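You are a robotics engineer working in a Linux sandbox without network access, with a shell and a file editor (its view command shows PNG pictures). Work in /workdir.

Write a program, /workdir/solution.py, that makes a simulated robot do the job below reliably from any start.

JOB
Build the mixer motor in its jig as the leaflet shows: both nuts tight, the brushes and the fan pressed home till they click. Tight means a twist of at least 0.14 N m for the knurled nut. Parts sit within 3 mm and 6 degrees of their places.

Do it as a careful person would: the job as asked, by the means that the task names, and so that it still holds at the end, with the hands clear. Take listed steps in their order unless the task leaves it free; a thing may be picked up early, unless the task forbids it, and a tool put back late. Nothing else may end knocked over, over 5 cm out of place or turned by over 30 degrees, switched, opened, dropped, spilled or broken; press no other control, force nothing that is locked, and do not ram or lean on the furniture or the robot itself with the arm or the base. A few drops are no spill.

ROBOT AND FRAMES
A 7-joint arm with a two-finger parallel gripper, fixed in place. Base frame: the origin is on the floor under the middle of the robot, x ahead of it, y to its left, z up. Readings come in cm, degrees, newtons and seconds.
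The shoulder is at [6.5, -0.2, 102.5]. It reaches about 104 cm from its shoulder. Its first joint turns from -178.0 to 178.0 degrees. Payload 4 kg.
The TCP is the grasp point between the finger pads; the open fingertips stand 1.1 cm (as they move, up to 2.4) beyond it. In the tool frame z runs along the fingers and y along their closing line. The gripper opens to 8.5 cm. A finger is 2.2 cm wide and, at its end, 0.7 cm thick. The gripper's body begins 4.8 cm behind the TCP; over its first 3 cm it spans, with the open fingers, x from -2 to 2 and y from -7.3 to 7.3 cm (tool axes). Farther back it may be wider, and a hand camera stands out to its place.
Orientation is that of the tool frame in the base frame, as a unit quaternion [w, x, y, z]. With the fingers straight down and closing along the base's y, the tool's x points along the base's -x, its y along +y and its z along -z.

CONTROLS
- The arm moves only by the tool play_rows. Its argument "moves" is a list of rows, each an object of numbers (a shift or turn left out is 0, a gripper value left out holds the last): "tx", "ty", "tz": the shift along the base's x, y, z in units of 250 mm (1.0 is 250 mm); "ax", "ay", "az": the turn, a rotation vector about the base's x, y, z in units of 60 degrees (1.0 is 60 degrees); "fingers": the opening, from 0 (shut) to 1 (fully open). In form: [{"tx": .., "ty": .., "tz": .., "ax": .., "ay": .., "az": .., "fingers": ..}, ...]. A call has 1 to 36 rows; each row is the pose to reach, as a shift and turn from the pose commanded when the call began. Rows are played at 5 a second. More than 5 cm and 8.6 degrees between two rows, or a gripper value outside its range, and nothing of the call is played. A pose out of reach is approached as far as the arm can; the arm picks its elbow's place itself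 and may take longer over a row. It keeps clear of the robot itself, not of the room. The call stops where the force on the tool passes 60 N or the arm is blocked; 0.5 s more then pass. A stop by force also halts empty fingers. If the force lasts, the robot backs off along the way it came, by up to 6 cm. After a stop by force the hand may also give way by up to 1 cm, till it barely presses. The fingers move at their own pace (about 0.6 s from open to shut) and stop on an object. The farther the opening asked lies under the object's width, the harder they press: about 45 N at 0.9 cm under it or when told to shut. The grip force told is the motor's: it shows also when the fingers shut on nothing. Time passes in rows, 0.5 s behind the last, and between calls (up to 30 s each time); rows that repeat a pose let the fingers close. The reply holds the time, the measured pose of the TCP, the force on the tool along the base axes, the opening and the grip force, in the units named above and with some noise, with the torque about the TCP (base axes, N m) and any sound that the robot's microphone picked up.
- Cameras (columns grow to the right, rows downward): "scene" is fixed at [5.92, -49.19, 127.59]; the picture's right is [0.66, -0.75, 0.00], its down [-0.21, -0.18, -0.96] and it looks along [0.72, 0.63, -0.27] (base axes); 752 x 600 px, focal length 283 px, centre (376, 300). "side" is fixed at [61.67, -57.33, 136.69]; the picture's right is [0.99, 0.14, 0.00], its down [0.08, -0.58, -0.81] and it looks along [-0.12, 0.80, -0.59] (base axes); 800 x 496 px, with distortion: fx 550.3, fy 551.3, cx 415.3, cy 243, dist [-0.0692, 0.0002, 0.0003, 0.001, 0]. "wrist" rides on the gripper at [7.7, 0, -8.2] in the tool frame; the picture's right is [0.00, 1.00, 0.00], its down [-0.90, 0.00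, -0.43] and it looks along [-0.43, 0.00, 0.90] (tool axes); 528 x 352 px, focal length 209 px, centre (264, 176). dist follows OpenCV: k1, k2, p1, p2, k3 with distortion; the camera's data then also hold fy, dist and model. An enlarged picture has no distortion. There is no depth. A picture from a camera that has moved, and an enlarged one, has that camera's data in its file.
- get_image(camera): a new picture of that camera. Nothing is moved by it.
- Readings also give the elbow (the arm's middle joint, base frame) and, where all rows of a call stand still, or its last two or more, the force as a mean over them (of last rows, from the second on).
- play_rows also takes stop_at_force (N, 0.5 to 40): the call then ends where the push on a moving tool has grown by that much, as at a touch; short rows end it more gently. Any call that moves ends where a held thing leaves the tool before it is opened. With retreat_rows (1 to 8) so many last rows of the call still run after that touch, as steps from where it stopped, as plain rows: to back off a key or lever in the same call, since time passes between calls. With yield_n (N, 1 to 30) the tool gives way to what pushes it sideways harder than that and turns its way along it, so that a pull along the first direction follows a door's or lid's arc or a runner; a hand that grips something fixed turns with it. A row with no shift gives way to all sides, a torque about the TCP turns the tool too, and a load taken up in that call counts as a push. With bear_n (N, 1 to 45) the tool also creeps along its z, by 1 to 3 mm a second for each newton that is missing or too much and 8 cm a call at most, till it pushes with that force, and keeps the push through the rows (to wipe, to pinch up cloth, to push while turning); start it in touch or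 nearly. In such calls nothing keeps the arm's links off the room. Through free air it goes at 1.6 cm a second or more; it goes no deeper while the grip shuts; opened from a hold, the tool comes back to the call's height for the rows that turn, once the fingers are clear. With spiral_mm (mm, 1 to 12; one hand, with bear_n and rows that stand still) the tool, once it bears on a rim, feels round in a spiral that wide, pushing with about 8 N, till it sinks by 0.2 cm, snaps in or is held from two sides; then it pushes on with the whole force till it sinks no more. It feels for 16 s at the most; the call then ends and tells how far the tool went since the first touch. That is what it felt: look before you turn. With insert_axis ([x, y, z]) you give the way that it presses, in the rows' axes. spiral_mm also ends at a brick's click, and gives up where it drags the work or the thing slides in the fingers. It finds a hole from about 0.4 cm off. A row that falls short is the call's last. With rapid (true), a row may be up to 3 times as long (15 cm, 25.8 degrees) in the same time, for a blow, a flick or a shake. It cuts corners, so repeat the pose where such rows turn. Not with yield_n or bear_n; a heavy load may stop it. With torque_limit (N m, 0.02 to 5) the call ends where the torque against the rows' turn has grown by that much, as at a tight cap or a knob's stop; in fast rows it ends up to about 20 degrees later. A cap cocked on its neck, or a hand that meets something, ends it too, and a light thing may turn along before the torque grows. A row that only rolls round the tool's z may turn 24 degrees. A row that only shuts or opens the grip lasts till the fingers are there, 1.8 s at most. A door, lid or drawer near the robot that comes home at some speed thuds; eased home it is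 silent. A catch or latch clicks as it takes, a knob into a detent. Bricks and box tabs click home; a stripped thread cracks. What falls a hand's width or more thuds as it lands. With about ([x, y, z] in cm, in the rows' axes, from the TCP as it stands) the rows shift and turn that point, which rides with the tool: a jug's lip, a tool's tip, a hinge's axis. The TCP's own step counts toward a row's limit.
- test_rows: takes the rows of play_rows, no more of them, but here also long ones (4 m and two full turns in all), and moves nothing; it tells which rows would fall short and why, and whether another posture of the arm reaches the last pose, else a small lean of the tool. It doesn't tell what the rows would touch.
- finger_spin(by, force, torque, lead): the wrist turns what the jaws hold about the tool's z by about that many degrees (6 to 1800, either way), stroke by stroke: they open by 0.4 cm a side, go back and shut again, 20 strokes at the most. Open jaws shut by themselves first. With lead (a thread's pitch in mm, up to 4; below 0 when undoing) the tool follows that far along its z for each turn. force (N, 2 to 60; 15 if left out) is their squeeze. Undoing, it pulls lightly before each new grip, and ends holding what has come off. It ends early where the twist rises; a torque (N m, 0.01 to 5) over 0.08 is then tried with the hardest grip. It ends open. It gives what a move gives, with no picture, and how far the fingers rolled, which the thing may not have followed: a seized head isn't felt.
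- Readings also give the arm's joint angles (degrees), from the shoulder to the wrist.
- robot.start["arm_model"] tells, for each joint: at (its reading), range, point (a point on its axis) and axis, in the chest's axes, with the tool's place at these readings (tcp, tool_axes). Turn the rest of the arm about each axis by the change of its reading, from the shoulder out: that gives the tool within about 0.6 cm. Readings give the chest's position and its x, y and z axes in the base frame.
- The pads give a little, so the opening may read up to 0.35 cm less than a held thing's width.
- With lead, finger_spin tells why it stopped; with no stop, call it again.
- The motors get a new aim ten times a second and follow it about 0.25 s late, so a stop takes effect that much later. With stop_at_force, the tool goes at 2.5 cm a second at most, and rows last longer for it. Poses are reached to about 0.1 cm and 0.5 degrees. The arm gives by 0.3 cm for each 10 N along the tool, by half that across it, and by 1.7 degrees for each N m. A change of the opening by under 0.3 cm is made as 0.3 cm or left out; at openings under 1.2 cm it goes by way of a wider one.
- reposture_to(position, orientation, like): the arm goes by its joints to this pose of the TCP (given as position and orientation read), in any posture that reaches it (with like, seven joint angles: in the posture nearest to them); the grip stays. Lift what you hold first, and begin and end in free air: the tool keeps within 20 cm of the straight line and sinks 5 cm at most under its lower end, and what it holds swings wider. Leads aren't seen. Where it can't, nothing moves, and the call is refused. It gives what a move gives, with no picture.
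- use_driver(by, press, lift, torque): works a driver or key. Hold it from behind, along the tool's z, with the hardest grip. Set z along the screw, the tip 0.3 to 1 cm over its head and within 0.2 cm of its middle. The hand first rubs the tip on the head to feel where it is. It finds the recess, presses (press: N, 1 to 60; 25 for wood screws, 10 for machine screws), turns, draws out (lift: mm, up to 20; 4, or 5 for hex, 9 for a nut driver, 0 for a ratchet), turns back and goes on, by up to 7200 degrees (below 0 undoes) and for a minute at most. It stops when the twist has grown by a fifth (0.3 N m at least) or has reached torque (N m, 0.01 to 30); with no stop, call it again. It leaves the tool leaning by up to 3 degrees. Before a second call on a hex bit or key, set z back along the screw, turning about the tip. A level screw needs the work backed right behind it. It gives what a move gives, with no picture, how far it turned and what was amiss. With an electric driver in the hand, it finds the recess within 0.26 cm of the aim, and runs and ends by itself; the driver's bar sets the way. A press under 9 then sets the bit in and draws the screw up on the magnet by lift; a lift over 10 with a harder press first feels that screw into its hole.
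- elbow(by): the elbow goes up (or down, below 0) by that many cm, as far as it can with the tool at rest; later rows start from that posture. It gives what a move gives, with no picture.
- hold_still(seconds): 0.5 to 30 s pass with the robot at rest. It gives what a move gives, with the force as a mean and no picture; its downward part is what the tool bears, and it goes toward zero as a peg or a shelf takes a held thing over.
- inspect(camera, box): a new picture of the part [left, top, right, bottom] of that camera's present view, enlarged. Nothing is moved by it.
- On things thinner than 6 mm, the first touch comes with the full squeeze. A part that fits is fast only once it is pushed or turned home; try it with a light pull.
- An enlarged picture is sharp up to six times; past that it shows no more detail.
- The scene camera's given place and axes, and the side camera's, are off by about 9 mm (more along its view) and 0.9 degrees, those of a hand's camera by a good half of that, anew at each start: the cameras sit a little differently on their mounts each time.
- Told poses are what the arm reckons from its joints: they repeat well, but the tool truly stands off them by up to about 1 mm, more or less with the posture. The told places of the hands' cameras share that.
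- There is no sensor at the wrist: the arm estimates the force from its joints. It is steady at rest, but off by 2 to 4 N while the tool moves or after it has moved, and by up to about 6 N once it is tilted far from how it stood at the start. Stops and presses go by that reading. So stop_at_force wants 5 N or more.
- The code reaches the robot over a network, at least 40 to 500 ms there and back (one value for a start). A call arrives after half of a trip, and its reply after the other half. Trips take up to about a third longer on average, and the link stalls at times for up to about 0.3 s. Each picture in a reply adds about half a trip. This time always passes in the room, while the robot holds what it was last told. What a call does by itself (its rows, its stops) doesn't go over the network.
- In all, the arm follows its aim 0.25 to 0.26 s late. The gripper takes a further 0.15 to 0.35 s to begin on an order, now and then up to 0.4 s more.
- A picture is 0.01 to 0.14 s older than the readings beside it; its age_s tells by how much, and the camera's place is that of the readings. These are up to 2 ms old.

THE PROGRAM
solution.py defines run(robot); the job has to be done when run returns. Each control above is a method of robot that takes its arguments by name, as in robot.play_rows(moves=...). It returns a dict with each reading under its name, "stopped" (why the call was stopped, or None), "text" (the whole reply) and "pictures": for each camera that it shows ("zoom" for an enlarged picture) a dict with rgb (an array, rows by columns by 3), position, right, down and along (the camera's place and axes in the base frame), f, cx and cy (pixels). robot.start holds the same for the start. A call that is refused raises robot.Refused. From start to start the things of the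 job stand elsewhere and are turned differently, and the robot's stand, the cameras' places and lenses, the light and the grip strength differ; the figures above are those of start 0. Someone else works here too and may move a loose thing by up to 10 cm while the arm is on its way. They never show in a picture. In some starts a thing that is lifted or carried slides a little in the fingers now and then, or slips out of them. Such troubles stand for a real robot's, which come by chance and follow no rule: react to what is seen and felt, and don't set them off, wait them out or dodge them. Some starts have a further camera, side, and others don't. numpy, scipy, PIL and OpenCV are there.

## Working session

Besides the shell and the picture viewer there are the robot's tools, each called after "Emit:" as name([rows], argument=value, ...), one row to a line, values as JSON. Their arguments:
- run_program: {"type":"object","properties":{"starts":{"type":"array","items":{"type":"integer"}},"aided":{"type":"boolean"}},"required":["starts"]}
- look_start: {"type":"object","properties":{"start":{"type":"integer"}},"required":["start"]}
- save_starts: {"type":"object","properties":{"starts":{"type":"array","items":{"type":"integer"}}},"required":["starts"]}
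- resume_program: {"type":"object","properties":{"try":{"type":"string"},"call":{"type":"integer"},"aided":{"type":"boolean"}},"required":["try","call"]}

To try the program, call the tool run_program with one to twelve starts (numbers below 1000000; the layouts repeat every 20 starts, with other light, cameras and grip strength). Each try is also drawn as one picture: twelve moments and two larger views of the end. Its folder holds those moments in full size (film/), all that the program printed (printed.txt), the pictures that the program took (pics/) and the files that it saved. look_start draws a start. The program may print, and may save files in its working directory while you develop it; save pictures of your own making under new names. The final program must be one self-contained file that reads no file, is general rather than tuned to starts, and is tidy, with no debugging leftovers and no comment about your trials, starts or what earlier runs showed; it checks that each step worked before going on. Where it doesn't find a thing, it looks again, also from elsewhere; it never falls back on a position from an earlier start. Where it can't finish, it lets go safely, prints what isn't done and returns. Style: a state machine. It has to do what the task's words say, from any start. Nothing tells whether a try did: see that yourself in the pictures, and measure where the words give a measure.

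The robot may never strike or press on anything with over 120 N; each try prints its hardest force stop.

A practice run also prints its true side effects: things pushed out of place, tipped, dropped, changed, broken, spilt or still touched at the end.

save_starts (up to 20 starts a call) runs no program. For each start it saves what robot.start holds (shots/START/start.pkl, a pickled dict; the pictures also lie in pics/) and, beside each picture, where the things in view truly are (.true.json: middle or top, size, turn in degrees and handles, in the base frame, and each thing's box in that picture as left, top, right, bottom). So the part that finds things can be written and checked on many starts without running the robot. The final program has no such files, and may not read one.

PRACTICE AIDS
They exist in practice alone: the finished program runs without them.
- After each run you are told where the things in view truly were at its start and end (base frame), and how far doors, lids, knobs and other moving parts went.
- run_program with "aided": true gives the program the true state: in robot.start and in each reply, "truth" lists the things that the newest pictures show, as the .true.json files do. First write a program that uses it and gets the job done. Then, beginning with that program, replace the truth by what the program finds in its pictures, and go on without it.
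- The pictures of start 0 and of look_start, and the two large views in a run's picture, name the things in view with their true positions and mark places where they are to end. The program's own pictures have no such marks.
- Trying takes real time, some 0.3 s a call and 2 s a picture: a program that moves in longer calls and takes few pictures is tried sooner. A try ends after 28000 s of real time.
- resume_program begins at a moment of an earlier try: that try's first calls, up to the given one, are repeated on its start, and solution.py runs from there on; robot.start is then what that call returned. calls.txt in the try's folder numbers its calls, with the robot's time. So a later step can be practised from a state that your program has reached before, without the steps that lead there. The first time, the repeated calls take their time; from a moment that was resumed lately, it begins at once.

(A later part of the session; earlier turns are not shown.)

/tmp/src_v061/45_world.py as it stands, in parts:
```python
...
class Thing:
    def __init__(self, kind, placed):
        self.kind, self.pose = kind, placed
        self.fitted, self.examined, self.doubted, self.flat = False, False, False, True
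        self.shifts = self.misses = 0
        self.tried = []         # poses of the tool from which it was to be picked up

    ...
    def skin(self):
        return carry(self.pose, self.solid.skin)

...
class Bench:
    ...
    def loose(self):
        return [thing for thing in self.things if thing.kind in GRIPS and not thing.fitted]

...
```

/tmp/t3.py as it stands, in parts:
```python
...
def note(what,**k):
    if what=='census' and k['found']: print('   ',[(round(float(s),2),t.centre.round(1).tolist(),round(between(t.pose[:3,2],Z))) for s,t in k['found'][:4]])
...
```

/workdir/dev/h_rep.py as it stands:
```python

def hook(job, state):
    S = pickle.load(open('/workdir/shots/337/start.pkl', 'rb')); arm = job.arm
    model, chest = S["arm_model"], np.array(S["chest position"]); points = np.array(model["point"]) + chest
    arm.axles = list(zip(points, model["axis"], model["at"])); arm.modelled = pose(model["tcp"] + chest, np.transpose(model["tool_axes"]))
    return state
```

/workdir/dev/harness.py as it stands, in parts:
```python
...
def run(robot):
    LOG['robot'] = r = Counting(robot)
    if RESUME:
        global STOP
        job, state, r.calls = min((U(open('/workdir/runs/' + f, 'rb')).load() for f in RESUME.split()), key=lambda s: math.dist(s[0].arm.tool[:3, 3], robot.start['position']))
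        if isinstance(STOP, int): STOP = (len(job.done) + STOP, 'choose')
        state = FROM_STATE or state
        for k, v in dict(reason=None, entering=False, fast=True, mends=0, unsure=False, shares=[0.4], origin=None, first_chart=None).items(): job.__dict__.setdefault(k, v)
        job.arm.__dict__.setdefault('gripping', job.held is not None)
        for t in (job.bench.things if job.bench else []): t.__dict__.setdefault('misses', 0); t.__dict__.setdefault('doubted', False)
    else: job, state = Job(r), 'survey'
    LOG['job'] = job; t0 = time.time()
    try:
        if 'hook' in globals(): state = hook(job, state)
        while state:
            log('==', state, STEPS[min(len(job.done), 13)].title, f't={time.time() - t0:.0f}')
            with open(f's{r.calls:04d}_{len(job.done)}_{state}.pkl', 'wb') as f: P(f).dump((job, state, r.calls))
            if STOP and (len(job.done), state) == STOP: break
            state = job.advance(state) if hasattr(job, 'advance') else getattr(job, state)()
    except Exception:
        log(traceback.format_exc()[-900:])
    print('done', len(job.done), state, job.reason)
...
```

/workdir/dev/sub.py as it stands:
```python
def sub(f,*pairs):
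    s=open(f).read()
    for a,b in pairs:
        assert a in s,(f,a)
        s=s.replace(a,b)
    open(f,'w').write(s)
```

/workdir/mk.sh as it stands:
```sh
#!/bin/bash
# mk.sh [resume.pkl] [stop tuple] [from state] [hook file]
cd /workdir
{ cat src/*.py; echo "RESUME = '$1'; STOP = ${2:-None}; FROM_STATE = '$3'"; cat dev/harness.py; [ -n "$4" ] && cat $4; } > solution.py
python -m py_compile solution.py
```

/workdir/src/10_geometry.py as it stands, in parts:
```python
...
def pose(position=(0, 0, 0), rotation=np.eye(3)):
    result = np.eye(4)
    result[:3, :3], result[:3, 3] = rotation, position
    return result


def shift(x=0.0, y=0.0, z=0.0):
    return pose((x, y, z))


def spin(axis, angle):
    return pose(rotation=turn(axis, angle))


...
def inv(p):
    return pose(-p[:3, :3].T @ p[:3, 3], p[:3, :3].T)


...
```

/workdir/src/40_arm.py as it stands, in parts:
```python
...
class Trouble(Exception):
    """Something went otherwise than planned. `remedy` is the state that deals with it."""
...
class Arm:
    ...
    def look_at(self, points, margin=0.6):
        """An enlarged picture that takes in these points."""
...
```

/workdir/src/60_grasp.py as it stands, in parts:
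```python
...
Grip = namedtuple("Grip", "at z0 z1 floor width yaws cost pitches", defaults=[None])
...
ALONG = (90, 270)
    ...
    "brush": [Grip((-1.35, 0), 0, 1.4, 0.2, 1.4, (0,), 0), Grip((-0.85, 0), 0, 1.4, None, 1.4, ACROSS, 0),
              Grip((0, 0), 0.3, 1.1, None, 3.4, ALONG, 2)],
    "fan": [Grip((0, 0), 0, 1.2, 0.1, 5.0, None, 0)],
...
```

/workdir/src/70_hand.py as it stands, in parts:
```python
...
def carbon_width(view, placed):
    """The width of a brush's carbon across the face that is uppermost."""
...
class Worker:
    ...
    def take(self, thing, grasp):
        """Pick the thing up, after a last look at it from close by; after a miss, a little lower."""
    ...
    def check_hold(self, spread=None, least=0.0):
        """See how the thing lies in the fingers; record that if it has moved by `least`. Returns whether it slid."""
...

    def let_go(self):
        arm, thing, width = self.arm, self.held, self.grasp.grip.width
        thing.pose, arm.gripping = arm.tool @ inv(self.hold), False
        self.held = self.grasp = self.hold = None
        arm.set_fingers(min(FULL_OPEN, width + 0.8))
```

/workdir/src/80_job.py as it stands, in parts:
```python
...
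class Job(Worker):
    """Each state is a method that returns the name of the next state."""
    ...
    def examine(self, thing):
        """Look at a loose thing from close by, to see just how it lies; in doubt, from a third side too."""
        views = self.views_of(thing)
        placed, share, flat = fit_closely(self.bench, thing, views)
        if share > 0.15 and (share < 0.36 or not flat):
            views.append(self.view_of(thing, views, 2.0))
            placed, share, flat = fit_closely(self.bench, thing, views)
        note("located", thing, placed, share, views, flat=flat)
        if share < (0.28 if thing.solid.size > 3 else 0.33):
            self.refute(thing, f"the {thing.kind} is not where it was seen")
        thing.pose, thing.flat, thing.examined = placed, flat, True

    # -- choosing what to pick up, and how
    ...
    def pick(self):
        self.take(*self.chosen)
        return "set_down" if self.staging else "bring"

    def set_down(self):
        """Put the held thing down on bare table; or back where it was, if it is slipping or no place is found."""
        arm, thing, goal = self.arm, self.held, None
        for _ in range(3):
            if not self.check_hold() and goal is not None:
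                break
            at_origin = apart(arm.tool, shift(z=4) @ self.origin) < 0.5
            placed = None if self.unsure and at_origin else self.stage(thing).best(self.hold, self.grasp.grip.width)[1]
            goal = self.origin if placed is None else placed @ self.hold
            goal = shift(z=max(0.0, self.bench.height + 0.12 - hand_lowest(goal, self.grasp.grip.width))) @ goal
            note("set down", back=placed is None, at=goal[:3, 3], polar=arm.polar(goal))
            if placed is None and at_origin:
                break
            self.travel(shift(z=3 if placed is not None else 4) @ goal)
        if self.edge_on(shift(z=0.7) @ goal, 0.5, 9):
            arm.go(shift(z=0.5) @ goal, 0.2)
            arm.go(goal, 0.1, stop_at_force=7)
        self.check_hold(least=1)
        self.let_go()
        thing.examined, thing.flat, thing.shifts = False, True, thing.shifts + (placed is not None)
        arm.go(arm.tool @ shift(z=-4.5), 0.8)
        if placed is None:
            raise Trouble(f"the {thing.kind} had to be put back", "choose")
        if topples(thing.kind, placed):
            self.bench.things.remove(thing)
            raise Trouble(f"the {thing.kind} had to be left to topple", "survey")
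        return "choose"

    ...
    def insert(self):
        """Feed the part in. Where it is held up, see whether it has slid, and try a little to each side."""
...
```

```bash
cd /workdir && python - <<'E'
import sys; sys.path.insert(0,'dev')
from sub import sub
sub('src/45_world.py',("""        self.shifts = self.misses = 0
""","""        self.rolled = False     # a brush that lies on its side
        self.shifts = self.misses = 0
"""))
sub('src/70_hand.py',("""    def let_go(self):
""","""    def holds_rolled_brush(self):
        \"\"\"Whether the hand holds a brush with a narrow face of its carbon uppermost, which would not go in.\"\"\"
        if self.held.kind != "brush":
            return False
        view = self.arm.look_at(self.held.skin[::10], 1.0)
        note("carbon", width=1000 * carbon_width(view, view.tool @ inv(self.hold)))
        return carbon_width(view, view.tool @ inv(self.hold)) < 0.574

    def let_go(self):
"""))
sub('src/80_job.py',("""        thing.pose, thing.flat, thing.examined = placed, flat, True
""","""        if thing.rolled and flat:
            placed = placed @ shift(z=0.7) @ spin(X, 90) @ shift(z=-0.7)
        thing.pose, thing.flat, thing.examined = placed, flat, True
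"""),("""        self.take(*self.chosen)
""","""        self.take(*self.chosen)
        self.held.rolled = not self.staging and self.holds_rolled_brush()
        if self.held.rolled:
            self.held.shifts = 0
            raise Trouble("the brush lies on its side")
"""))
E
sed -n 1,203p src/40_arm.py; ls runs/061_start335/s08*
```

```text
# ---------------------------------------------------------------- the arm

FULL_OPEN = 8.5


class Trouble(Exception):
    """Something went otherwise than planned. `remedy` is the state that deals with it."""

    def __init__(self, what, remedy="recover"):
        super().__init__(what)
        self.remedy = remedy


class Eye:
    """Where the hand camera sits on the tool, as told and as calibrated, and how it renders the table's blue."""

    def __init__(self, told):
        self.told, self.mount, self.doubt = told, told, 1.0
        self.table = None


def camera_pose(picture):
    axes = np.column_stack([picture["right"], picture["down"], picture["along"]])
    return pose(picture["position"], Rotation.from_matrix(axes).as_matrix())


class Arm:
    def __init__(self, robot):
        self.robot, self.heard, self.gripping = robot, [], False
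        self.read(robot.start)
        self.aim, self.asked = self.tool, self.opening
        model, chest = robot.start["arm_model"], np.array(robot.start["chest position"])
        points = np.array(model["point"]) + chest
        self.shoulder = np.r_[points[0, :2], points[1, 2]]
        self.upper_arm = np.linalg.norm(points[3] - points[1])
        self.forearm = np.linalg.norm(points[5] - points[3])
        self.hand = np.linalg.norm(np.array(model["tcp"]) + chest - points[5])
        self.axles = list(zip(points, model["axis"], model["at"]))
        self.modelled = pose(model["tcp"] + chest, np.transpose(model["tool_axes"]))
        self.lens = robot.start["pictures"]["wrist"]
        self.eye = Eye(inv(self.tool) @ camera_pose(self.lens))

    def read(self, reply):
        w, x, y, z = reply["orientation"]
        self.tool = pose(reply["position"], Rotation.from_quat([x, y, z, w]).as_matrix())
        self.force, self.torque = np.array(reply["ft_force"]), np.array(reply["torque"])
        self.opening, self.joints = reply["width"], reply["joint angles"]
        self.stopped, self.text = reply["stopped"], reply["text"]
        self.listen(reply)
        return reply

    def listen(self, reply):
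        for line in re.findall(r"^heard: (.*)$", reply["text"], re.MULTILINE):
            self.heard = self.heard + re.findall(r"\w+", line)
        return reply

    @property
    def shied(self):
        """Whether the last move ended only because the arm came near the robot's own stand."""
        return "robot's body" in (self.stopped or "")

    @property
    def twisted(self):
        """Whether the wrist or the shoulder has gone over into its mirrored posture, where it soon meets its limits."""
        return self.joints[5] < 0 and abs(self.joints[4]) > 95 or abs(self.joints[2]) > 90

    # -- what the arm can reach

    def polar(self, tool):
        """Bearing, distance and height round the shoulder, then the tool's lean (two numbers) and roll."""
        offset = tool[:3, 3] - self.shoulder
        local = turn(Z, -heading(offset)) @ tool[:3, :3]
        lean = swing(-Z, local[:, 2])
        roll = heading(lean.T @ local[:, 0])
        return np.r_[heading(offset), np.hypot(*offset[:2]), tool[2, 3], rotvec(lean)[:2], roll]

    def here(self):
        """The tool's polar pose, its roll counted on past half a turn as the wrist has it."""
        polar = self.polar(self.tool)
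        if abs(polar[5]) > 140 and polar[5] * self.joints[6] < 0:
            polar[5] -= 360 * np.sign(polar[5])
        return polar

    def from_polar(self, polar):
        bearing, distance, height, lean_x, lean_y, roll = polar
        lean = Rotation.from_rotvec([lean_x, lean_y, 0], degrees=True).as_matrix()
        position = np.r_[(self.shoulder + turn(Z, bearing) @ X * distance)[:2], height]
        return pose(position, turn(Z, bearing) @ lean @ tool_down(roll))

    def from_joints(self, joints):
        tool = self.modelled
        for (point, axis, at), angle in reversed(list(zip(self.axles, joints))):
            tool = pose(point) @ spin(axis, angle - at) @ pose(-point) @ tool
        return tool

    def spare(self, tool):
        """How much reach is to spare (cm), at the elbow or at the wrist."""
        x, y, z = (tool[:3, 3] - self.hand * tool[:3, 2] - self.shoulder).tolist()
        out, length, a, b = math.hypot(x, y), math.hypot(x, y, z), self.upper_arm, self.forearm
        cosine = (b * b + length * length - a * a) / (2 * b * length)
        droop = math.acos(min(1.0, max(-1.0, cosine))) - math.asin(z / length)
        fold = between((x, y, -out * math.tan(droop)) if droop < math.pi / 2 else -Z, tool[:3, 2])
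        return min(a + b - 0.6 - length, length - 27, out - 20, (114 - fold) / 3)

    # -- moving

    def play(self, poses, opening=None, base=None, **options):
        """Play poses as rows. They count from the measured pose unless `base` is given."""
        base = self.tool if base is None else base
        if opening is not None:
            self.asked = float(np.clip(opening, 0, FULL_OPEN))
        for first in range(0, len(poses), 36):
            rows = []
            for p in poses[first:first + 36]:
                numbers = np.r_[(p[:3, 3] - base[:3, 3]) / 25, rotvec(p @ inv(base)) / 60]
                rows.append(dict(zip(("tx", "ty", "tz", "ax", "ay", "az"), map(float, numbers))))
                if opening is not None:
                    rows[-1]["fingers"] = self.asked / FULL_OPEN
                if len(rows) > 1 and np.linalg.norm(numbers[3:]) > 2.9:
                    break
            self.read(self.robot.play_rows(moves=rows, **options))
            base = self.aim = self.tool if self.stopped else poses[first + len(rows) - 1]
            if self.gripping and (self.opening < self.asked + 0.1 or "left the tool" in (self.stopped or "")):
                note("LOST", width=self.opening, asked=self.asked, at=self.tool[:3, 3], text=self.stopped, heard=self.heard)
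                self.gripping = False
                raise Trouble("the part slipped out of the fingers", "slipped")
            if self.stopped:
                return False
            if len(rows) < len(poses[first:first + 36]):
                return self.play(poses[first + len(rows):], None, base, **options)
        return True

    @staticmethod
    def line(start, goal, step=4.0, angle=7.5):
        rows = max(apart(start, goal) / step, np.linalg.norm(rotvec(goal @ inv(start))) / angle)
        count = max(1, math.ceil(rows))
        return [blend(start, goal, (i + 1) / count) for i in range(count)]

    def go(self, goal, step=4.0, opening=None, **options):
        return self.play(self.line(self.tool, goal, step), opening, **options)

    def push(self, offset, step=0.2, **options):
        """Move the commanded pose on by an offset, whatever the tool has met."""
        return self.play(self.line(self.aim, pose(offset) @ self.aim, step), base=self.aim, **options)

    def set_fingers(self, opening):
        self.play([self.aim], opening, base=self.aim)

    def raise_elbow(self, slack):
        """Bring the elbow back to its top if the upper arm has turned by more than `slack`."""
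        if slack < abs(self.joints[2]) < 90:
            self.read(self.robot.elbow(by=25))

    def go_by_joints(self, goal, like):
        x, y, z, w = Rotation.from_matrix(goal[:3, :3]).as_quat().tolist()
        try:
            self.read(self.robot.reposture_to(position=goal[:3, 3].tolist(), orientation=[w, x, y, z],
                                              like=[float(angle) for angle in like]))
        except self.robot.Refused:
            return False
        note("REPOSTURE", joints=self.joints, like=like)
        self.aim = self.tool
        return True

    def reposture(self, roll=None):
        """Take the usual posture, elbow up and wrist unturned, at a pose close by.

        Where that can't be done in one go, the wrist is straightened and turned back in hops, and then bent down.
        """
        bearing, _, height, _, _, rolled = self.polar(self.tool).tolist()
        roll = np.clip(rolled, -140, 140) if roll is None else roll
        for distance, rise, turned_to in itertools.product((45, 51, 40), (0, 5), (roll, 0, 90, -90)):
            goal = self.from_polar([bearing, distance, height + rise, 0, 0, turned_to])
            if self.go_by_joints(goal, (bearing, 10, 0, 90, 0, 80, turned_to)):
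                return
        note("REPOSTURE refused", joints=self.joints)
        straight = (bearing, 10, 0, 100, 0, math.copysign(15, self.joints[5]), roll)
        hops = [self.go_by_joints(self.from_joints(hop), hop) for hop in np.linspace(self.joints, straight, 6)[1:]]
        if hops[-1]:
            self.play([self.from_joints(step) for step in np.linspace(straight, (bearing, 18, 0, 73, 0, 89, roll), 20)])
        note("REPOSTURE by rows", hops=hops, joints=self.joints)

    # -- seeing

    def look(self, box):
        picture = self.listen(self.robot.inspect(camera="wrist", box=[int(round(b)) for b in box]))["pictures"]["zoom"]
        camera = camera_pose(picture)
        return View(picture, camera @ inv(self.eye.told), self.opening, self.eye)

    def look_at(self, points, margin=0.6):
        """An enlarged picture that takes in these points."""
        height, width = self.lens["rgb"].shape[:2]
        local = carry(inv(self.tool @ self.eye.mount), points)
        depth = np.maximum(local[:, 2:], 3.0)
        pixels = local[:, :2] / depth * self.lens["f"] + (self.lens["cx"], self.lens["cy"])
        pixels = np.clip(pixels, 0, (width, height))
        rim = margin * self.lens["f"] / depth.min()
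        share = np.clip(((np.ptp(pixels, axis=0) + 2 * rim) / (width, height)).max(), 1 / 6, 0.9)
        size = share * np.array([width, height])
        corner = np.clip((pixels.min(0) + pixels.max(0) - size) / 2, 0, (width, height) - size)
        return self.look(np.r_[corner, corner + size])
runs/061_start335/s0801_12_choose.pkl
runs/061_start335/s0801_12_take_stock.pkl
runs/061_start335/s0807_12_pick.pkl
runs/061_start335/s0807_12_plan.pkl
runs/061_start335/s0814_12_set_down.pkl
runs/061_start335/s0823_12_choose.pkl
runs/061_start335/s0828_12_pick.pkl
runs/061_start335/s0828_12_plan.pkl
runs/061_start335/s0834_12_bring.pkl
runs/061_start335/s0837_12_aim.pkl
runs/061_start335/s0845_12_plug.pkl
```

```bash
cd /workdir && python - <<'E'
import sys; sys.path.insert(0,'dev')
from sub import sub
sub('src/70_hand.py',("""        view = self.arm.look_at(self.held.skin[::10], 1.0)
        note("carbon", width=1000 * carbon_width(view, view.tool @ inv(self.hold)))
        return carbon_width(view, view.tool @ inv(self.hold)) < 0.574
""","""        self.check_hold()
        view = self.arm.look_at(self.held.skin[::10], 1.0)
        note("carbon", width=1000 * carbon_width(view, view.tool @ inv(self.hold)))
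        return not self.unsure and carbon_width(view, view.tool @ inv(self.hold)) < 0.574
"""))
sub('dev/harness.py',("t.__dict__.setdefault('doubted', False)","t.__dict__.setdefault('doubted', False); t.__dict__.setdefault('rolled', False)"))
E
./mk.sh 061_start335/s0828_12_pick.pkl None "" dev/h_rep.py
```

```text
(no output)
```

Emit:
resume_program(try="061_start335", call=828)

```text
start 335: the program ran to its end; ended at 2358 s after 147 calls; force stops 0; side effects: none; picture: runs/070_start335/film.png
truly, at the start (base frame, cm): lower bracket middle [28.2, 64.2, 80.3], turned -118.0 degrees; sealed bearing middle [43.0, 28.2, 73.7], turned -45.0 degrees; mixer armature middle [5.2, 72.8, 73.8], turned 133.0 degrees; air baffle middle [-0.1, 64.2, 72.9], turned 61.0 degrees; field coil middle [19.4, 45.4, 75.6], turned -110.0 degrees; upper bracket middle [38.8, 53.1, 73.7], turned -45.0 degrees; sealed bearing middle [47.2, 23.9, 73.7], turned -45.0 degrees; spacer sleeve middle [61.2, 21.2, 74.1], turned 41.0 degrees; spacer sleeve middle [26.6, 32.4, 74.1], turned 62.0 degrees; knurled nut middle [76.7, 32.7, 72.8], turned -166.0 degrees; carbon brush middle [62.0, 32.8, 72.7], turned -32.0 degrees; knurled nut middle [32.5, 22.0, 72.8], turned -153.0 degrees; carbon brush middle [59.6, 24.7, 72.7], turned -50.0 degrees; cooling fan middle [48.9, 8.0, 72.8], turned -54.0 degrees; parts board middle [44.8, 21.4, 73.0], turned -45.0 degrees; drilled block middle [14.7, 64.2, 73.2], turned -45.0 degrees
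truly, at the end (base frame, cm): lower bracket middle [31.7, 38.8, 81.3], turned -46.0 degrees; sealed bearing middle [31.7, 38.8, 75.1], turned -7.0 degrees; mixer armature middle [31.7, 38.8, 82.6], turned -172.0 degrees; air baffle middle [31.7, 38.8, 77.5], turned 134.0 degrees; field coil middle [31.7, 38.7, 80.9], turned -46.0 degrees; upper bracket middle [31.7, 38.8, 86.9], turned -46.0 degrees; sealed bearing middle [31.7, 38.8, 88.9], turned -1.0 degrees; spacer sleeve middle [34.4, 35.9, 85.5], turned 110.0 degrees; spacer sleeve middle [29.0, 41.5, 85.5], turned 64.0 degrees; knurled nut middle [34.4, 36.0, 89.0], turned -104.0 degrees; carbon brush middle [29.3, 36.5, 86.0], turned -46.0 degrees; knurled nut middle [28.9, 41.6, 89.0], turned -113.0 degrees; carbon brush middle [34.0, 41.0, 86.0], turned -46.0 degrees; cooling fan middle [31.7, 38.8, 90.9], turned 105.0 degrees; parts board middle [44.7, 21.4, 73.0], turned -45.0 degrees
done 14 None the fingers missed the brush
```

```bash
cd /workdir && ./lg 070 335 0 99999 "push\|anchor" 200 | head -120
```

```text
[830] pre-grasp brush share 0.56 at [56.09 29.02 72.67] moved [0. 0.04 -0.] rot [-0.01 -0.01 -0.01] 
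[832] closed width=1.40 want=1.40 force=[-1.3 -0.7 0.7] err=[0.01 0.02 0.01]
[833] in hand brush share 0.46 at [56.1 29.01 72.66] moved [0. -0.02 -0.] rot [-0.06 0.07 -0.24] by=0.04 slid=[-0.01 0.02 0.] turn=[0.02 -0. 0.29]
[835] in hand brush share 0.53 at [56.1 29. 76.58] moved [0.02 -0.04 3.92] rot [-0.92 -0.38 0.52] by=0.10 slid=[-0.05 -0.01 0.09] turn=[-0.01 0.99 -0.48]
[836] carbon width=560.00
[836] TROUBLE in pick: the brush lies on its side 
[836] == recover brush t=6
[836] == set_down brush t=6
[837] in hand brush share 0.56 at [56.1 29.02 76.58] moved [0.01 -0.01 0.01] rot [-0.35 -0.02 0.35] by=0.02 slid=[-0.02 0. 0.02] turn=[-0.04 0.32 -0.31]
[837] set down back=False at=[55.1 28.37 74.78] polar=[30.01 56.72 74.78 0.13 1.38 -0.6]
[839] in hand brush share 0.51 at [56.23 29.03 75.68] moved [0.14 -0.02 -0.88] rot [0.35 1.19 89.59] by=0.02 slid=[-0.02 0. 0.01] turn=[-0.01 0.23 0.18]
[843] in hand brush share 0.59 at [56.25 28.97 72.65] moved [0. -0.05 -3.05] rot [-0.73 0.06 0.22] by=0.01 slid=[0. -0. -0.] turn=[-0.02 -0.16 0.2]
[845] == choose brush t=16
[850] located brush share 0.50 at [56.29 28.99 72.67] moved [0.06 0.06 0.05] rot [0.34 0.31 -0.94] flat=True
[850] grasp kind=brush staging=True pitch=-30 hold=[0. 1.53 2.55] polar=[28.13 58.06 74.2 59.99 1.05 91.]
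[852] pre-grasp brush share 0.44 at [56.28 29.04 72.67] moved [-0.01 0.05 0.] rot [0.03 -0.03 0.39] 
[854] closed width=2.46 want=3.40 force=[0.4 -4.1 0.4] err=[0.05 -0.06 -0.01]
[856] TROUBLE in pick: the fingers missed the brush 
[856] == recover brush t=28
[856] == choose brush t=28
[862] located brush share 0.45 at [56.4 30.03 72.67] moved [0.12 1. -0.] rot [-67.95 -59.84 18.58] flat=True
[862] grasp kind=brush staging=True pitch=60 hold=[0. 2. 1.85] polar=[29.75 59.13 74.66 27.51 11.96 -66.5]
[864] pre-grasp brush share 0.54 at [56.4 30.09 72.67] moved [-0.01 0.05 0.] rot [0.02 -0.03 0.1] 
[868] closed width=3.43 want=3.40 force=[-0.3 -2. -0.8] err=[0.03 0. -0.02]
[869] in hand brush share 0.65 at [56.47 30.1 72.66] moved [0.08 0.01 -0.01] rot [0.26 -0.1 0.04] by=0.07 slid=[0.02 -0.05 -0.01] turn=[0.31 0.01 -0.16]
[870] == set_down brush t=42
[871] in hand brush share 0.66 at [56.47 30.13 76.67] moved [0.01 -0.01 4.01] rot [-0.27 -0.67 0.06] by=0.03 slid=[-0.03 0.01 0.01] turn=[0.22 0.77 -0.12]
[871] set down back=False at=[54.31 28.96 74.24] polar=[30.93 56.34 74.24 -31.14 -50.75 -31.51]
[873] in hand brush share 0.63 at [56.24 29. 76.06] moved [-0.22 -1.11 -0.61] rot [-28.58 -85.95 28.51] by=0.02 slid=[-0.01 0.01 0.01] turn=[0.29 0.22 -0.17]
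[877] in hand brush share 0.69 at [56.21 29.01 73.08] moved [-0.04 -0.02 -2.98] rot [-0.43 0.11 -0.24] by=0.02 slid=[-0.01 -0.01 0.01] turn=[-0.11 -0.15 0.05]
[879] == choose brush t=53
[883] JOINTS [5.7, 23.6, -40.9, 71.7, -165.0, -90.1, 106.9]
[884] REPOSTURE joints=[36.9 18.6 8.8 73.3 -2.7 88.2 -87.4] like=[31.13 10. 0. 90. 0. 80. -90.]
[886] located brush share 0.56 at [56.09 28.99 72.67] moved [-0.13 -0.02 -0.43] rot [0.21 0.42 0.13] flat=True
[886] grasp kind=brush staging=False pitch=0 hold=[-1.35 0. 2.69] polar=[28.88 57.23 74.66 -0. -0. 61.64]
[888] pre-grasp brush share 0.63 at [56.11 28.98 72.67] moved [0.02 -0.02 -0.] rot [0.01 0. 0.44] 
[893] closed width=1.40 want=1.40 force=[-0.3 -1.2 0.5] err=[-0.01 -0.02 -0.04]
[894] in hand brush share 0.58 at [56.11 29.03 72.67] moved [-0. 0.05 0.] rot [-0.02 -0.03 0.13] by=0.03 slid=[0.02 -0.01 0.] turn=[-0.03 -0.03 -0.09]
[896] in hand brush share 0.65 at [56.09 29.03 76.66] moved [-0.02 0.03 3.99] rot [1.19 -0.01 -0.07] by=0.11 slid=[-0.04 -0. 0.1] turn=[-0.03 1.19 0.11]
[897] carbon width=596.00
[898] in hand brush share 0.67 at [56.08 29.02 76.63] moved [0.01 0.02 -0.02] rot [0.4 -0.01 0.01] by=0.02 slid=[-0.02 -0. 0.01] turn=[-0.03 0.41 0.03]
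[898] placing cost=1.67 drop=0.80 polar=[55.36 50.92 87.97 -0.18 -1.83 169.73]
[899] == aim brush t=80
[900] in hand brush share 0.66 at [36.93 43.92 85.91] moved [-19.15 14.92 9.27] rot [-0.95 -2.14 134.24] by=0.02 slid=[0. 0. 0.02] turn=[-0.02 -0.15 -0.15]
[907] aimed gap=0.20 off=[0.01 0.03 0.04]
[907] == plug brush t=102
[909] give shift=0.08 score=0.50
[911] give shift=0.36 score=0.53
[914] give shift=0.36 score=0.53
[917] give shift=-0.04 score=0.49
[919] == pinch brush t=164
[922] brush stands short=0.78 sag=0.15 score=[0.6 0.62 0.51 0.38 0.28]
[929] HEARD ['heard: snap']
[936] verified brush share 0.52 at [33.95 40.99 85.94] moved [-0.05 0.04 -0.03] rot [1.45 -1.25 0.37] local=[0.06 -3.22 12.27] tilt=1.92
[936] == choose fan t=226
[940] located fan share 0.53 at [48.82 7.95 72.77] moved [-0.06 0.05 0.] rot [0. -0. -0.55] flat=True
[940] grasp kind=fan staging=False pitch=0 hold=[0. 0. 2.32] polar=[10.51 43.56 74.29 0. -0. -60.]
[942] pre-grasp fan share 0.76 at [48.82 7.96 72.76] moved [-0. 0.01 -0.01] rot [-0.01 -0.03 0.07] 
[944] closed width=4.95 want=5.00 force=[-0.9 -1.3 2.9] err=[0.03 -0.03 0.08]
[945] in hand fan share 0.78 at [48.78 7.96 72.76] moved [-0.04 -0. 0.] rot [-0.13 -0.04 -0.06] by=0.03 slid=[-0.02 0.01 0.01] turn=[0.08 0.1 0.13]
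[947] hand fit shares=[0.7 0.7 0.7]
[947] in hand fan share 0.70 at [48.74 8. 76.68] moved [-0.07 0.03 3.92] rot [-0.2 -0. 0.09] by=0.04 slid=[-0.02 0. 0.03] turn=[-0. 0.13 -0.02]
[947] placing cost=0.02 drop=0 polar=[56.46 46.51 92.4 -0.52 0.02 52.73]
[948] == aim fan t=247
[949] hand fit shares=[0.68 0.68 0.68]
[949] in hand fan share 0.68 at [31.73 38.71 97.21] moved [-17.03 30.69 20.49] rot [0.12 0.49 158.31] by=0.03 slid=[0.01 -0.01 0.01] turn=[0.05 -0.24 0.07]
[954] aimed gap=0.25 off=[0. 0.03 0.03]
[955] hand fit shares=[0.67 0.67 0.67]
[955] in hand fan share 0.67 at [31.71 38.69 92.57] moved [0.02 0.04 -4.66] rot [0.18 -0.45 0.34] by=0.00 slid=[-0. 0. 0.] turn=[0.03 0.03 0.01]
[958] inserted short=0.16 force=[-0.5 -2.5 1.1] off=[0.02 0.01 0.16]
[963] HEARD ['heard: snap']
[971] verified fan share 0.70 at [31.63 38.76 90.87] moved [-0.1 0.07 0.1] rot [-0.02 0.01 0.94] local=[0.12 0.02 17.1] tilt=0.03
[971] == choose fan t=283
[971] == leave fan t=283
```

```bash
cd /workdir && python - <<'E'
import sys; sys.path.insert(0,'dev')
from sub import sub
sub('src/60_grasp.py',("Grip((0, 0), 0.3, 1.1, None, 3.4, ALONG, 2)]","Grip((0, 0), 0.3, 1.1, None, 3.4, ALONG, 2, (0, -20, 20, -60, 60))]"))
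E
cat > dev/h_roll.py <<'E'

def hook(job, state):
    S = pickle.load(open('/workdir/shots/337/start.pkl', 'rb')); arm = job.arm
    model, chest = S["arm_model"], np.array(S["chest position"]); points = np.array(model["point"]) + chest
    arm.axles = list(zip(points, model["axis"], model["at"])); arm.modelled = pose(model["tcp"] + chest, np.transpose(model["tool_axes"]))
    for t in job.bench.loose(): t.rolled = t.kind == 'brush'
    return state
E
ls runs/061_start3*/s*_11_choose.pkl; ls -d runs/06[2-9]*; head -3 runs/069*/log.txt
```

```text
runs/061_start322/s0510_11_choose.pkl
runs/061_start325/s0559_11_choose.pkl
runs/061_start331/s0498_11_choose.pkl
runs/061_start332/s0705_11_choose.pkl
runs/061_start332/s0715_11_choose.pkl
runs/061_start332/s0777_11_choose.pkl
runs/061_start333/s0482_11_choose.pkl
runs/061_start335/s0688_11_choose.pkl
runs/061_start336/s0521_11_choose.pkl
runs/061_start338/s6643_11_choose.pkl
runs/061_start339/s0590_11_choose.pkl
runs/062_start337
runs/064_start337
runs/065_start337
runs/067_start335
runs/068_start335
runs/069_start335
[839] in hand brush share 0.56 at [36.91 43.88 86.  ] moved [-19.18  14.79   9.41] rot [  0.73  -0.1  -75.47] by=0.03 slid=[-0.01  0.    0.02] turn=[0.02 0.04 0.28]
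[840] in hand brush share 0.57 at [36.92 43.89 86.01] moved [-0.02 -0.   -0.01] rot [ 0.07  0.05 -0.09] by=0.01 slid=[-0.01 -0.    0.01] turn=[ 0.02 -0.01  0.08]
[841] anchor x=[ 0.01  0.02 -0.02  0.   -0.   -0.08] share=0.64
```

```bash
cd /workdir && cat > dev/h_roll.py <<'E'

def hook(job, state):
    old = Job.take_stock
    def take_stock(self):
        first = self.first_chart is None
        r = old(self)
        if first:
            for t in self.bench.loose(): t.rolled = t.kind == 'brush'
        return r
    Job.take_stock = take_stock
    return state
E
./mk.sh "" None "" dev/h_roll.py
```

```text
(no output)
```

Emit:
run_program(starts=[340,341,343,344])

```text
start 340: the program ran to its end; ended at 3080 s after 1665 calls; force stops 0; side effects: none; picture: runs/071_start340/film.png
truly, at the start (base frame, cm): lower bracket middle [65.4, 28.6, 80.3], turned -40.0 degrees; sealed bearing middle [48.6, 6.5, 73.7], turned -92.0 degrees; mixer armature middle [45.2, 65.8, 73.8], turned 61.0 degrees; air baffle middle [43.6, 53.8, 72.8], turned 18.0 degrees; field coil middle [53.5, 39.3, 75.6], turned -100.0 degrees; upper bracket middle [41.6, 28.5, 73.7], turned -44.0 degrees; sealed bearing middle [48.4, 0.5, 73.7], turned -92.0 degrees; spacer sleeve middle [65.8, 19.4, 74.1], turned -167.0 degrees; spacer sleeve middle [57.8, 27.0, 74.1], turned -179.0 degrees; knurled nut middle [77.9, -7.8, 72.8], turned -47.0 degrees; carbon brush middle [65.5, 6.1, 72.7], turned -93.0 degrees; knurled nut middle [48.3, -12.8, 72.8], turned 24.0 degrees; carbon brush middle [62.4, -4.5, 72.7], turned -75.0 degrees; cooling fan middle [57.1, -10.6, 72.8], turned 50.0 degrees; parts board middle [44.9, 0.6, 73.0], turned -92.0 degrees
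truly, at the end (base frame, cm): lower bracket middle [49.8, 25.0, 81.3], turned -90.0 degrees; sealed bearing middle [49.8, 25.0, 75.1], turned -55.0 degrees; mixer armature middle [49.8, 25.0, 82.6], turned 79.0 degrees; air baffle middle [49.8, 25.0, 77.5], turned 89.0 degrees; field coil middle [49.8, 25.0, 80.9], turned -90.0 degrees; upper bracket middle [49.8, 25.0, 86.9], turned -91.0 degrees; sealed bearing middle [49.8, 25.0, 88.9], turned -47.0 degrees; spacer sleeve middle [49.8, 21.2, 85.5], turned -126.0 degrees; spacer sleeve middle [49.9, 28.9, 85.5], turned -147.0 degrees; knurled nut middle [49.8, 21.1, 89.0], turned -6.0 degrees; carbon brush middle [46.5, 25.1, 86.0], turned 90.0 degrees; knurled nut middle [49.8, 28.9, 89.0], turned 79.0 degrees; carbon brush middle [63.9, -2.1, 72.7], turned 0.0 degrees; cooling fan middle [57.1, -10.6, 72.8], turned 50.0 degrees; parts board middle [44.9, 0.6, 73.0], turned -92.0 degrees
done 12 None the brush lies on its side

start 341: the program ran to its end; ended at 1697 s after 816 calls; force stops 1, the hardest at 60 N; side effects: none; picture: runs/071_start341/film.png
truly, at the start (base frame, cm): lower bracket middle [32.9, 61.8, 80.3], turned -40.0 degrees; sealed bearing middle [47.8, 29.2, 73.7], turned -48.0 degrees; mixer armature middle [5.2, 72.6, 73.8], turned 47.0 degrees; air baffle middle [2.7, 63.8, 72.8], turned -28.0 degrees; field coil middle [17.5, 49.1, 75.6], turned 8.0 degrees; upper bracket middle [43.2, 55.0, 73.7], turned -57.0 degrees; sealed bearing middle [51.8, 24.7, 73.7], turned -48.0 degrees; spacer sleeve middle [33.0, 31.9, 74.1], turned 58.0 degrees; spacer sleeve middle [59.8, 8.8, 74.1], turned 172.0 degrees; knurled nut middle [51.1, 33.7, 72.8], turned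 4.0 degrees; carbon brush middle [60.2, 29.2, 72.7], turned -71.0 degrees; knurled nut middle [60.7, 36.2, 72.8], turned 57.0 degrees; carbon brush middle [68.8, 29.4, 72.7], turned -70.0 degrees; cooling fan middle [53.3, 47.0, 72.8], turned 13.0 degrees; drilled block middle [18.2, 67.7, 73.2], turned -45.0 degrees
truly, at the end (base frame, cm): lower bracket middle [35.2, 42.3, 81.3], turned -46.0 degrees; sealed bearing middle [35.2, 42.3, 75.1], turned -24.0 degrees; mixer armature middle [35.2, 42.3, 82.6], turned -134.0 degrees; air baffle middle [35.2, 42.3, 77.5], turned -46.0 degrees; field coil middle [35.3, 42.3, 80.9], turned 134.0 degrees; upper bracket middle [35.2, 42.3, 86.9], turned -45.0 degrees; sealed bearing middle [35.2, 42.3, 88.9], turned -1.0 degrees; spacer sleeve middle [32.5, 45.0, 85.5], turned 142.0 degrees; spacer sleeve middle [37.9, 39.5, 85.5], turned -93.0 degrees; knurled nut middle [32.5, 45.1, 89.0], turned 47.0 degrees; carbon brush middle [32.9, 40.0, 86.0], turned -45.0 degrees; knurled nut middle [37.9, 39.5, 89.0], turned 105.0 degrees; carbon brush middle [37.6, 44.6, 86.0], turned -45.0 degrees; cooling fan middle [35.2, 42.3, 90.9], turned 74.0 degrees; parts board middle [49.1, 22.4, 73.0], turned -48.0 degrees
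done 14 None the brush lies on its side

start 343: the program ran to its end; ended at 1923 s after 944 calls; force stops 0; side effects: none; picture: runs/071_start343/film.png
truly, at the start (base frame, cm): lower bracket middle [20.1, 60.5, 80.3], turned -160.0 degrees; sealed bearing middle [46.5, 38.8, 73.7], turned -45.0 degrees; mixer armature middle [37.5, 59.9, 73.8], turned 75.0 degrees; air baffle middle [5.9, 68.6, 72.8], turned -45.0 degrees; field coil middle [43.4, 67.3, 75.6], turned 142.0 degrees; upper bracket middle [42.4, 52.0, 73.7], turned -149.0 degrees; sealed bearing middle [50.8, 34.5, 73.7], turned -45.0 degrees; spacer sleeve middle [19.5, 50.3, 74.1], turned -149.0 degrees; spacer sleeve middle [33.4, 36.5, 74.1], turned -144.0 degrees; knurled nut middle [24.2, 49.5, 72.8], turned -159.0 degrees; carbon brush middle [59.4, 37.2, 72.7], turned -50.0 degrees; knurled nut middle [62.6, 46.0, 72.8], turned -173.0 degrees; carbon brush middle [66.2, 43.6, 72.7], turned -30.0 degrees; cooling fan middle [56.3, 18.0, 72.8], turned -105.0 degrees; parts board middle [48.3, 32.1, 73.0], turned -45.0 degrees
truly, at the end (base frame, cm): lower bracket middle [35.2, 49.4, 81.3], turned 134.0 degrees; sealed bearing middle [35.2, 49.4, 75.1], turned 0.0 degrees; mixer armature middle [35.2, 49.4, 82.6], turned 120.0 degrees; air baffle middle [35.2, 49.4, 77.5], turned -46.0 degrees; field coil middle [35.2, 49.4, 80.9], turned 134.0 degrees; upper bracket middle [35.2, 49.4, 86.9], turned -46.0 degrees; sealed bearing middle [35.2, 49.4, 88.9], turned -38.0 degrees; spacer sleeve middle [32.5, 52.2, 85.5], turned -121.0 degrees; spacer sleeve middle [37.9, 46.6, 85.5], turned -88.0 degrees; knurled nut middle [37.9, 46.6, 89.0], turned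 -145.0 degrees; carbon brush middle [37.6, 51.7, 86.0], turned -46.0 degrees; knurled nut middle [32.5, 52.2, 89.0], turned -125.0 degrees; carbon brush middle [32.9, 47.1, 86.0], turned -46.0 degrees; cooling fan middle [35.2, 49.4, 90.9], turned -15.0 degrees; parts board middle [48.3, 32.1, 73.0], turned -45.0 degrees
done 14 None there is no way to grasp the brush

start 344: the program ran to its end; ended at 2181 s after 1052 calls; force stops 0; side effects: none; picture: runs/071_start344/film.png
truly, at the start (base frame, cm): lower bracket middle [28.5, 55.6, 80.3], turned 73.0 degrees; sealed bearing middle [42.8, 29.3, 73.7], turned -45.0 degrees; mixer armature middle [8.2, 73.8, 73.8], turned -37.0 degrees; air baffle middle [5.1, 54.9, 72.8], turned -149.0 degrees; field coil middle [16.2, 48.3, 75.6], turned -57.0 degrees; upper bracket middle [27.6, 34.1, 73.7], turned -135.0 degrees; sealed bearing middle [47.0, 25.0, 73.7], turned -45.0 degrees; spacer sleeve middle [39.2, 32.2, 73.2], turned -118.0 degrees; spacer sleeve middle [37.9, 16.3, 74.1], turned -92.0 degrees; knurled nut middle [61.0, 29.4, 72.8], turned 90.0 degrees; carbon brush middle [55.7, 40.0, 72.7], turned -42.0 degrees; knurled nut middle [55.5, 33.0, 72.8], turned 134.0 degrees; carbon brush middle [58.5, 36.4, 72.7], turned -52.0 degrees; cooling fan middle [46.1, 43.4, 72.8], turned -175.0 degrees; parts board middle [44.5, 22.5, 73.0], turned -45.0 degrees; leaflet middle [64.0, 63.8, 85.3], turned -27.0 degrees
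truly, at the end (base frame, cm): lower bracket middle [31.7, 38.7, 81.3], turned -46.0 degrees; mixer armature middle [31.7, 38.7, 82.6], turned -135.0 degrees; air baffle middle [31.7, 38.8, 77.5], turned -45.0 degrees; field coil middle [31.7, 38.8, 80.9], turned -46.0 degrees; upper bracket middle [31.7, 38.7, 86.9], turned -46.0 degrees; sealed bearing middle [31.7, 38.7, 88.9], turned -79.0 degrees; spacer sleeve middle [28.9, 41.5, 85.5], turned -119.0 degrees; spacer sleeve middle [34.4, 35.9, 85.5], turned -13.0 degrees; knurled nut middle [34.4, 36.0, 89.0], turned 142.0 degrees; carbon brush middle [29.3, 36.4, 86.0], turned 134.0 degrees; knurled nut middle [29.0, 41.5, 89.0], turned -173.0 degrees; carbon brush middle [34.0, 41.0, 86.0], turned -46.0 degrees; cooling fan middle [31.7, 38.7, 90.9], turned -105.0 degrees; parts board middle [44.4, 22.8, 73.0], turned -45.0 degrees
done 14 None the brush finds no way in
```

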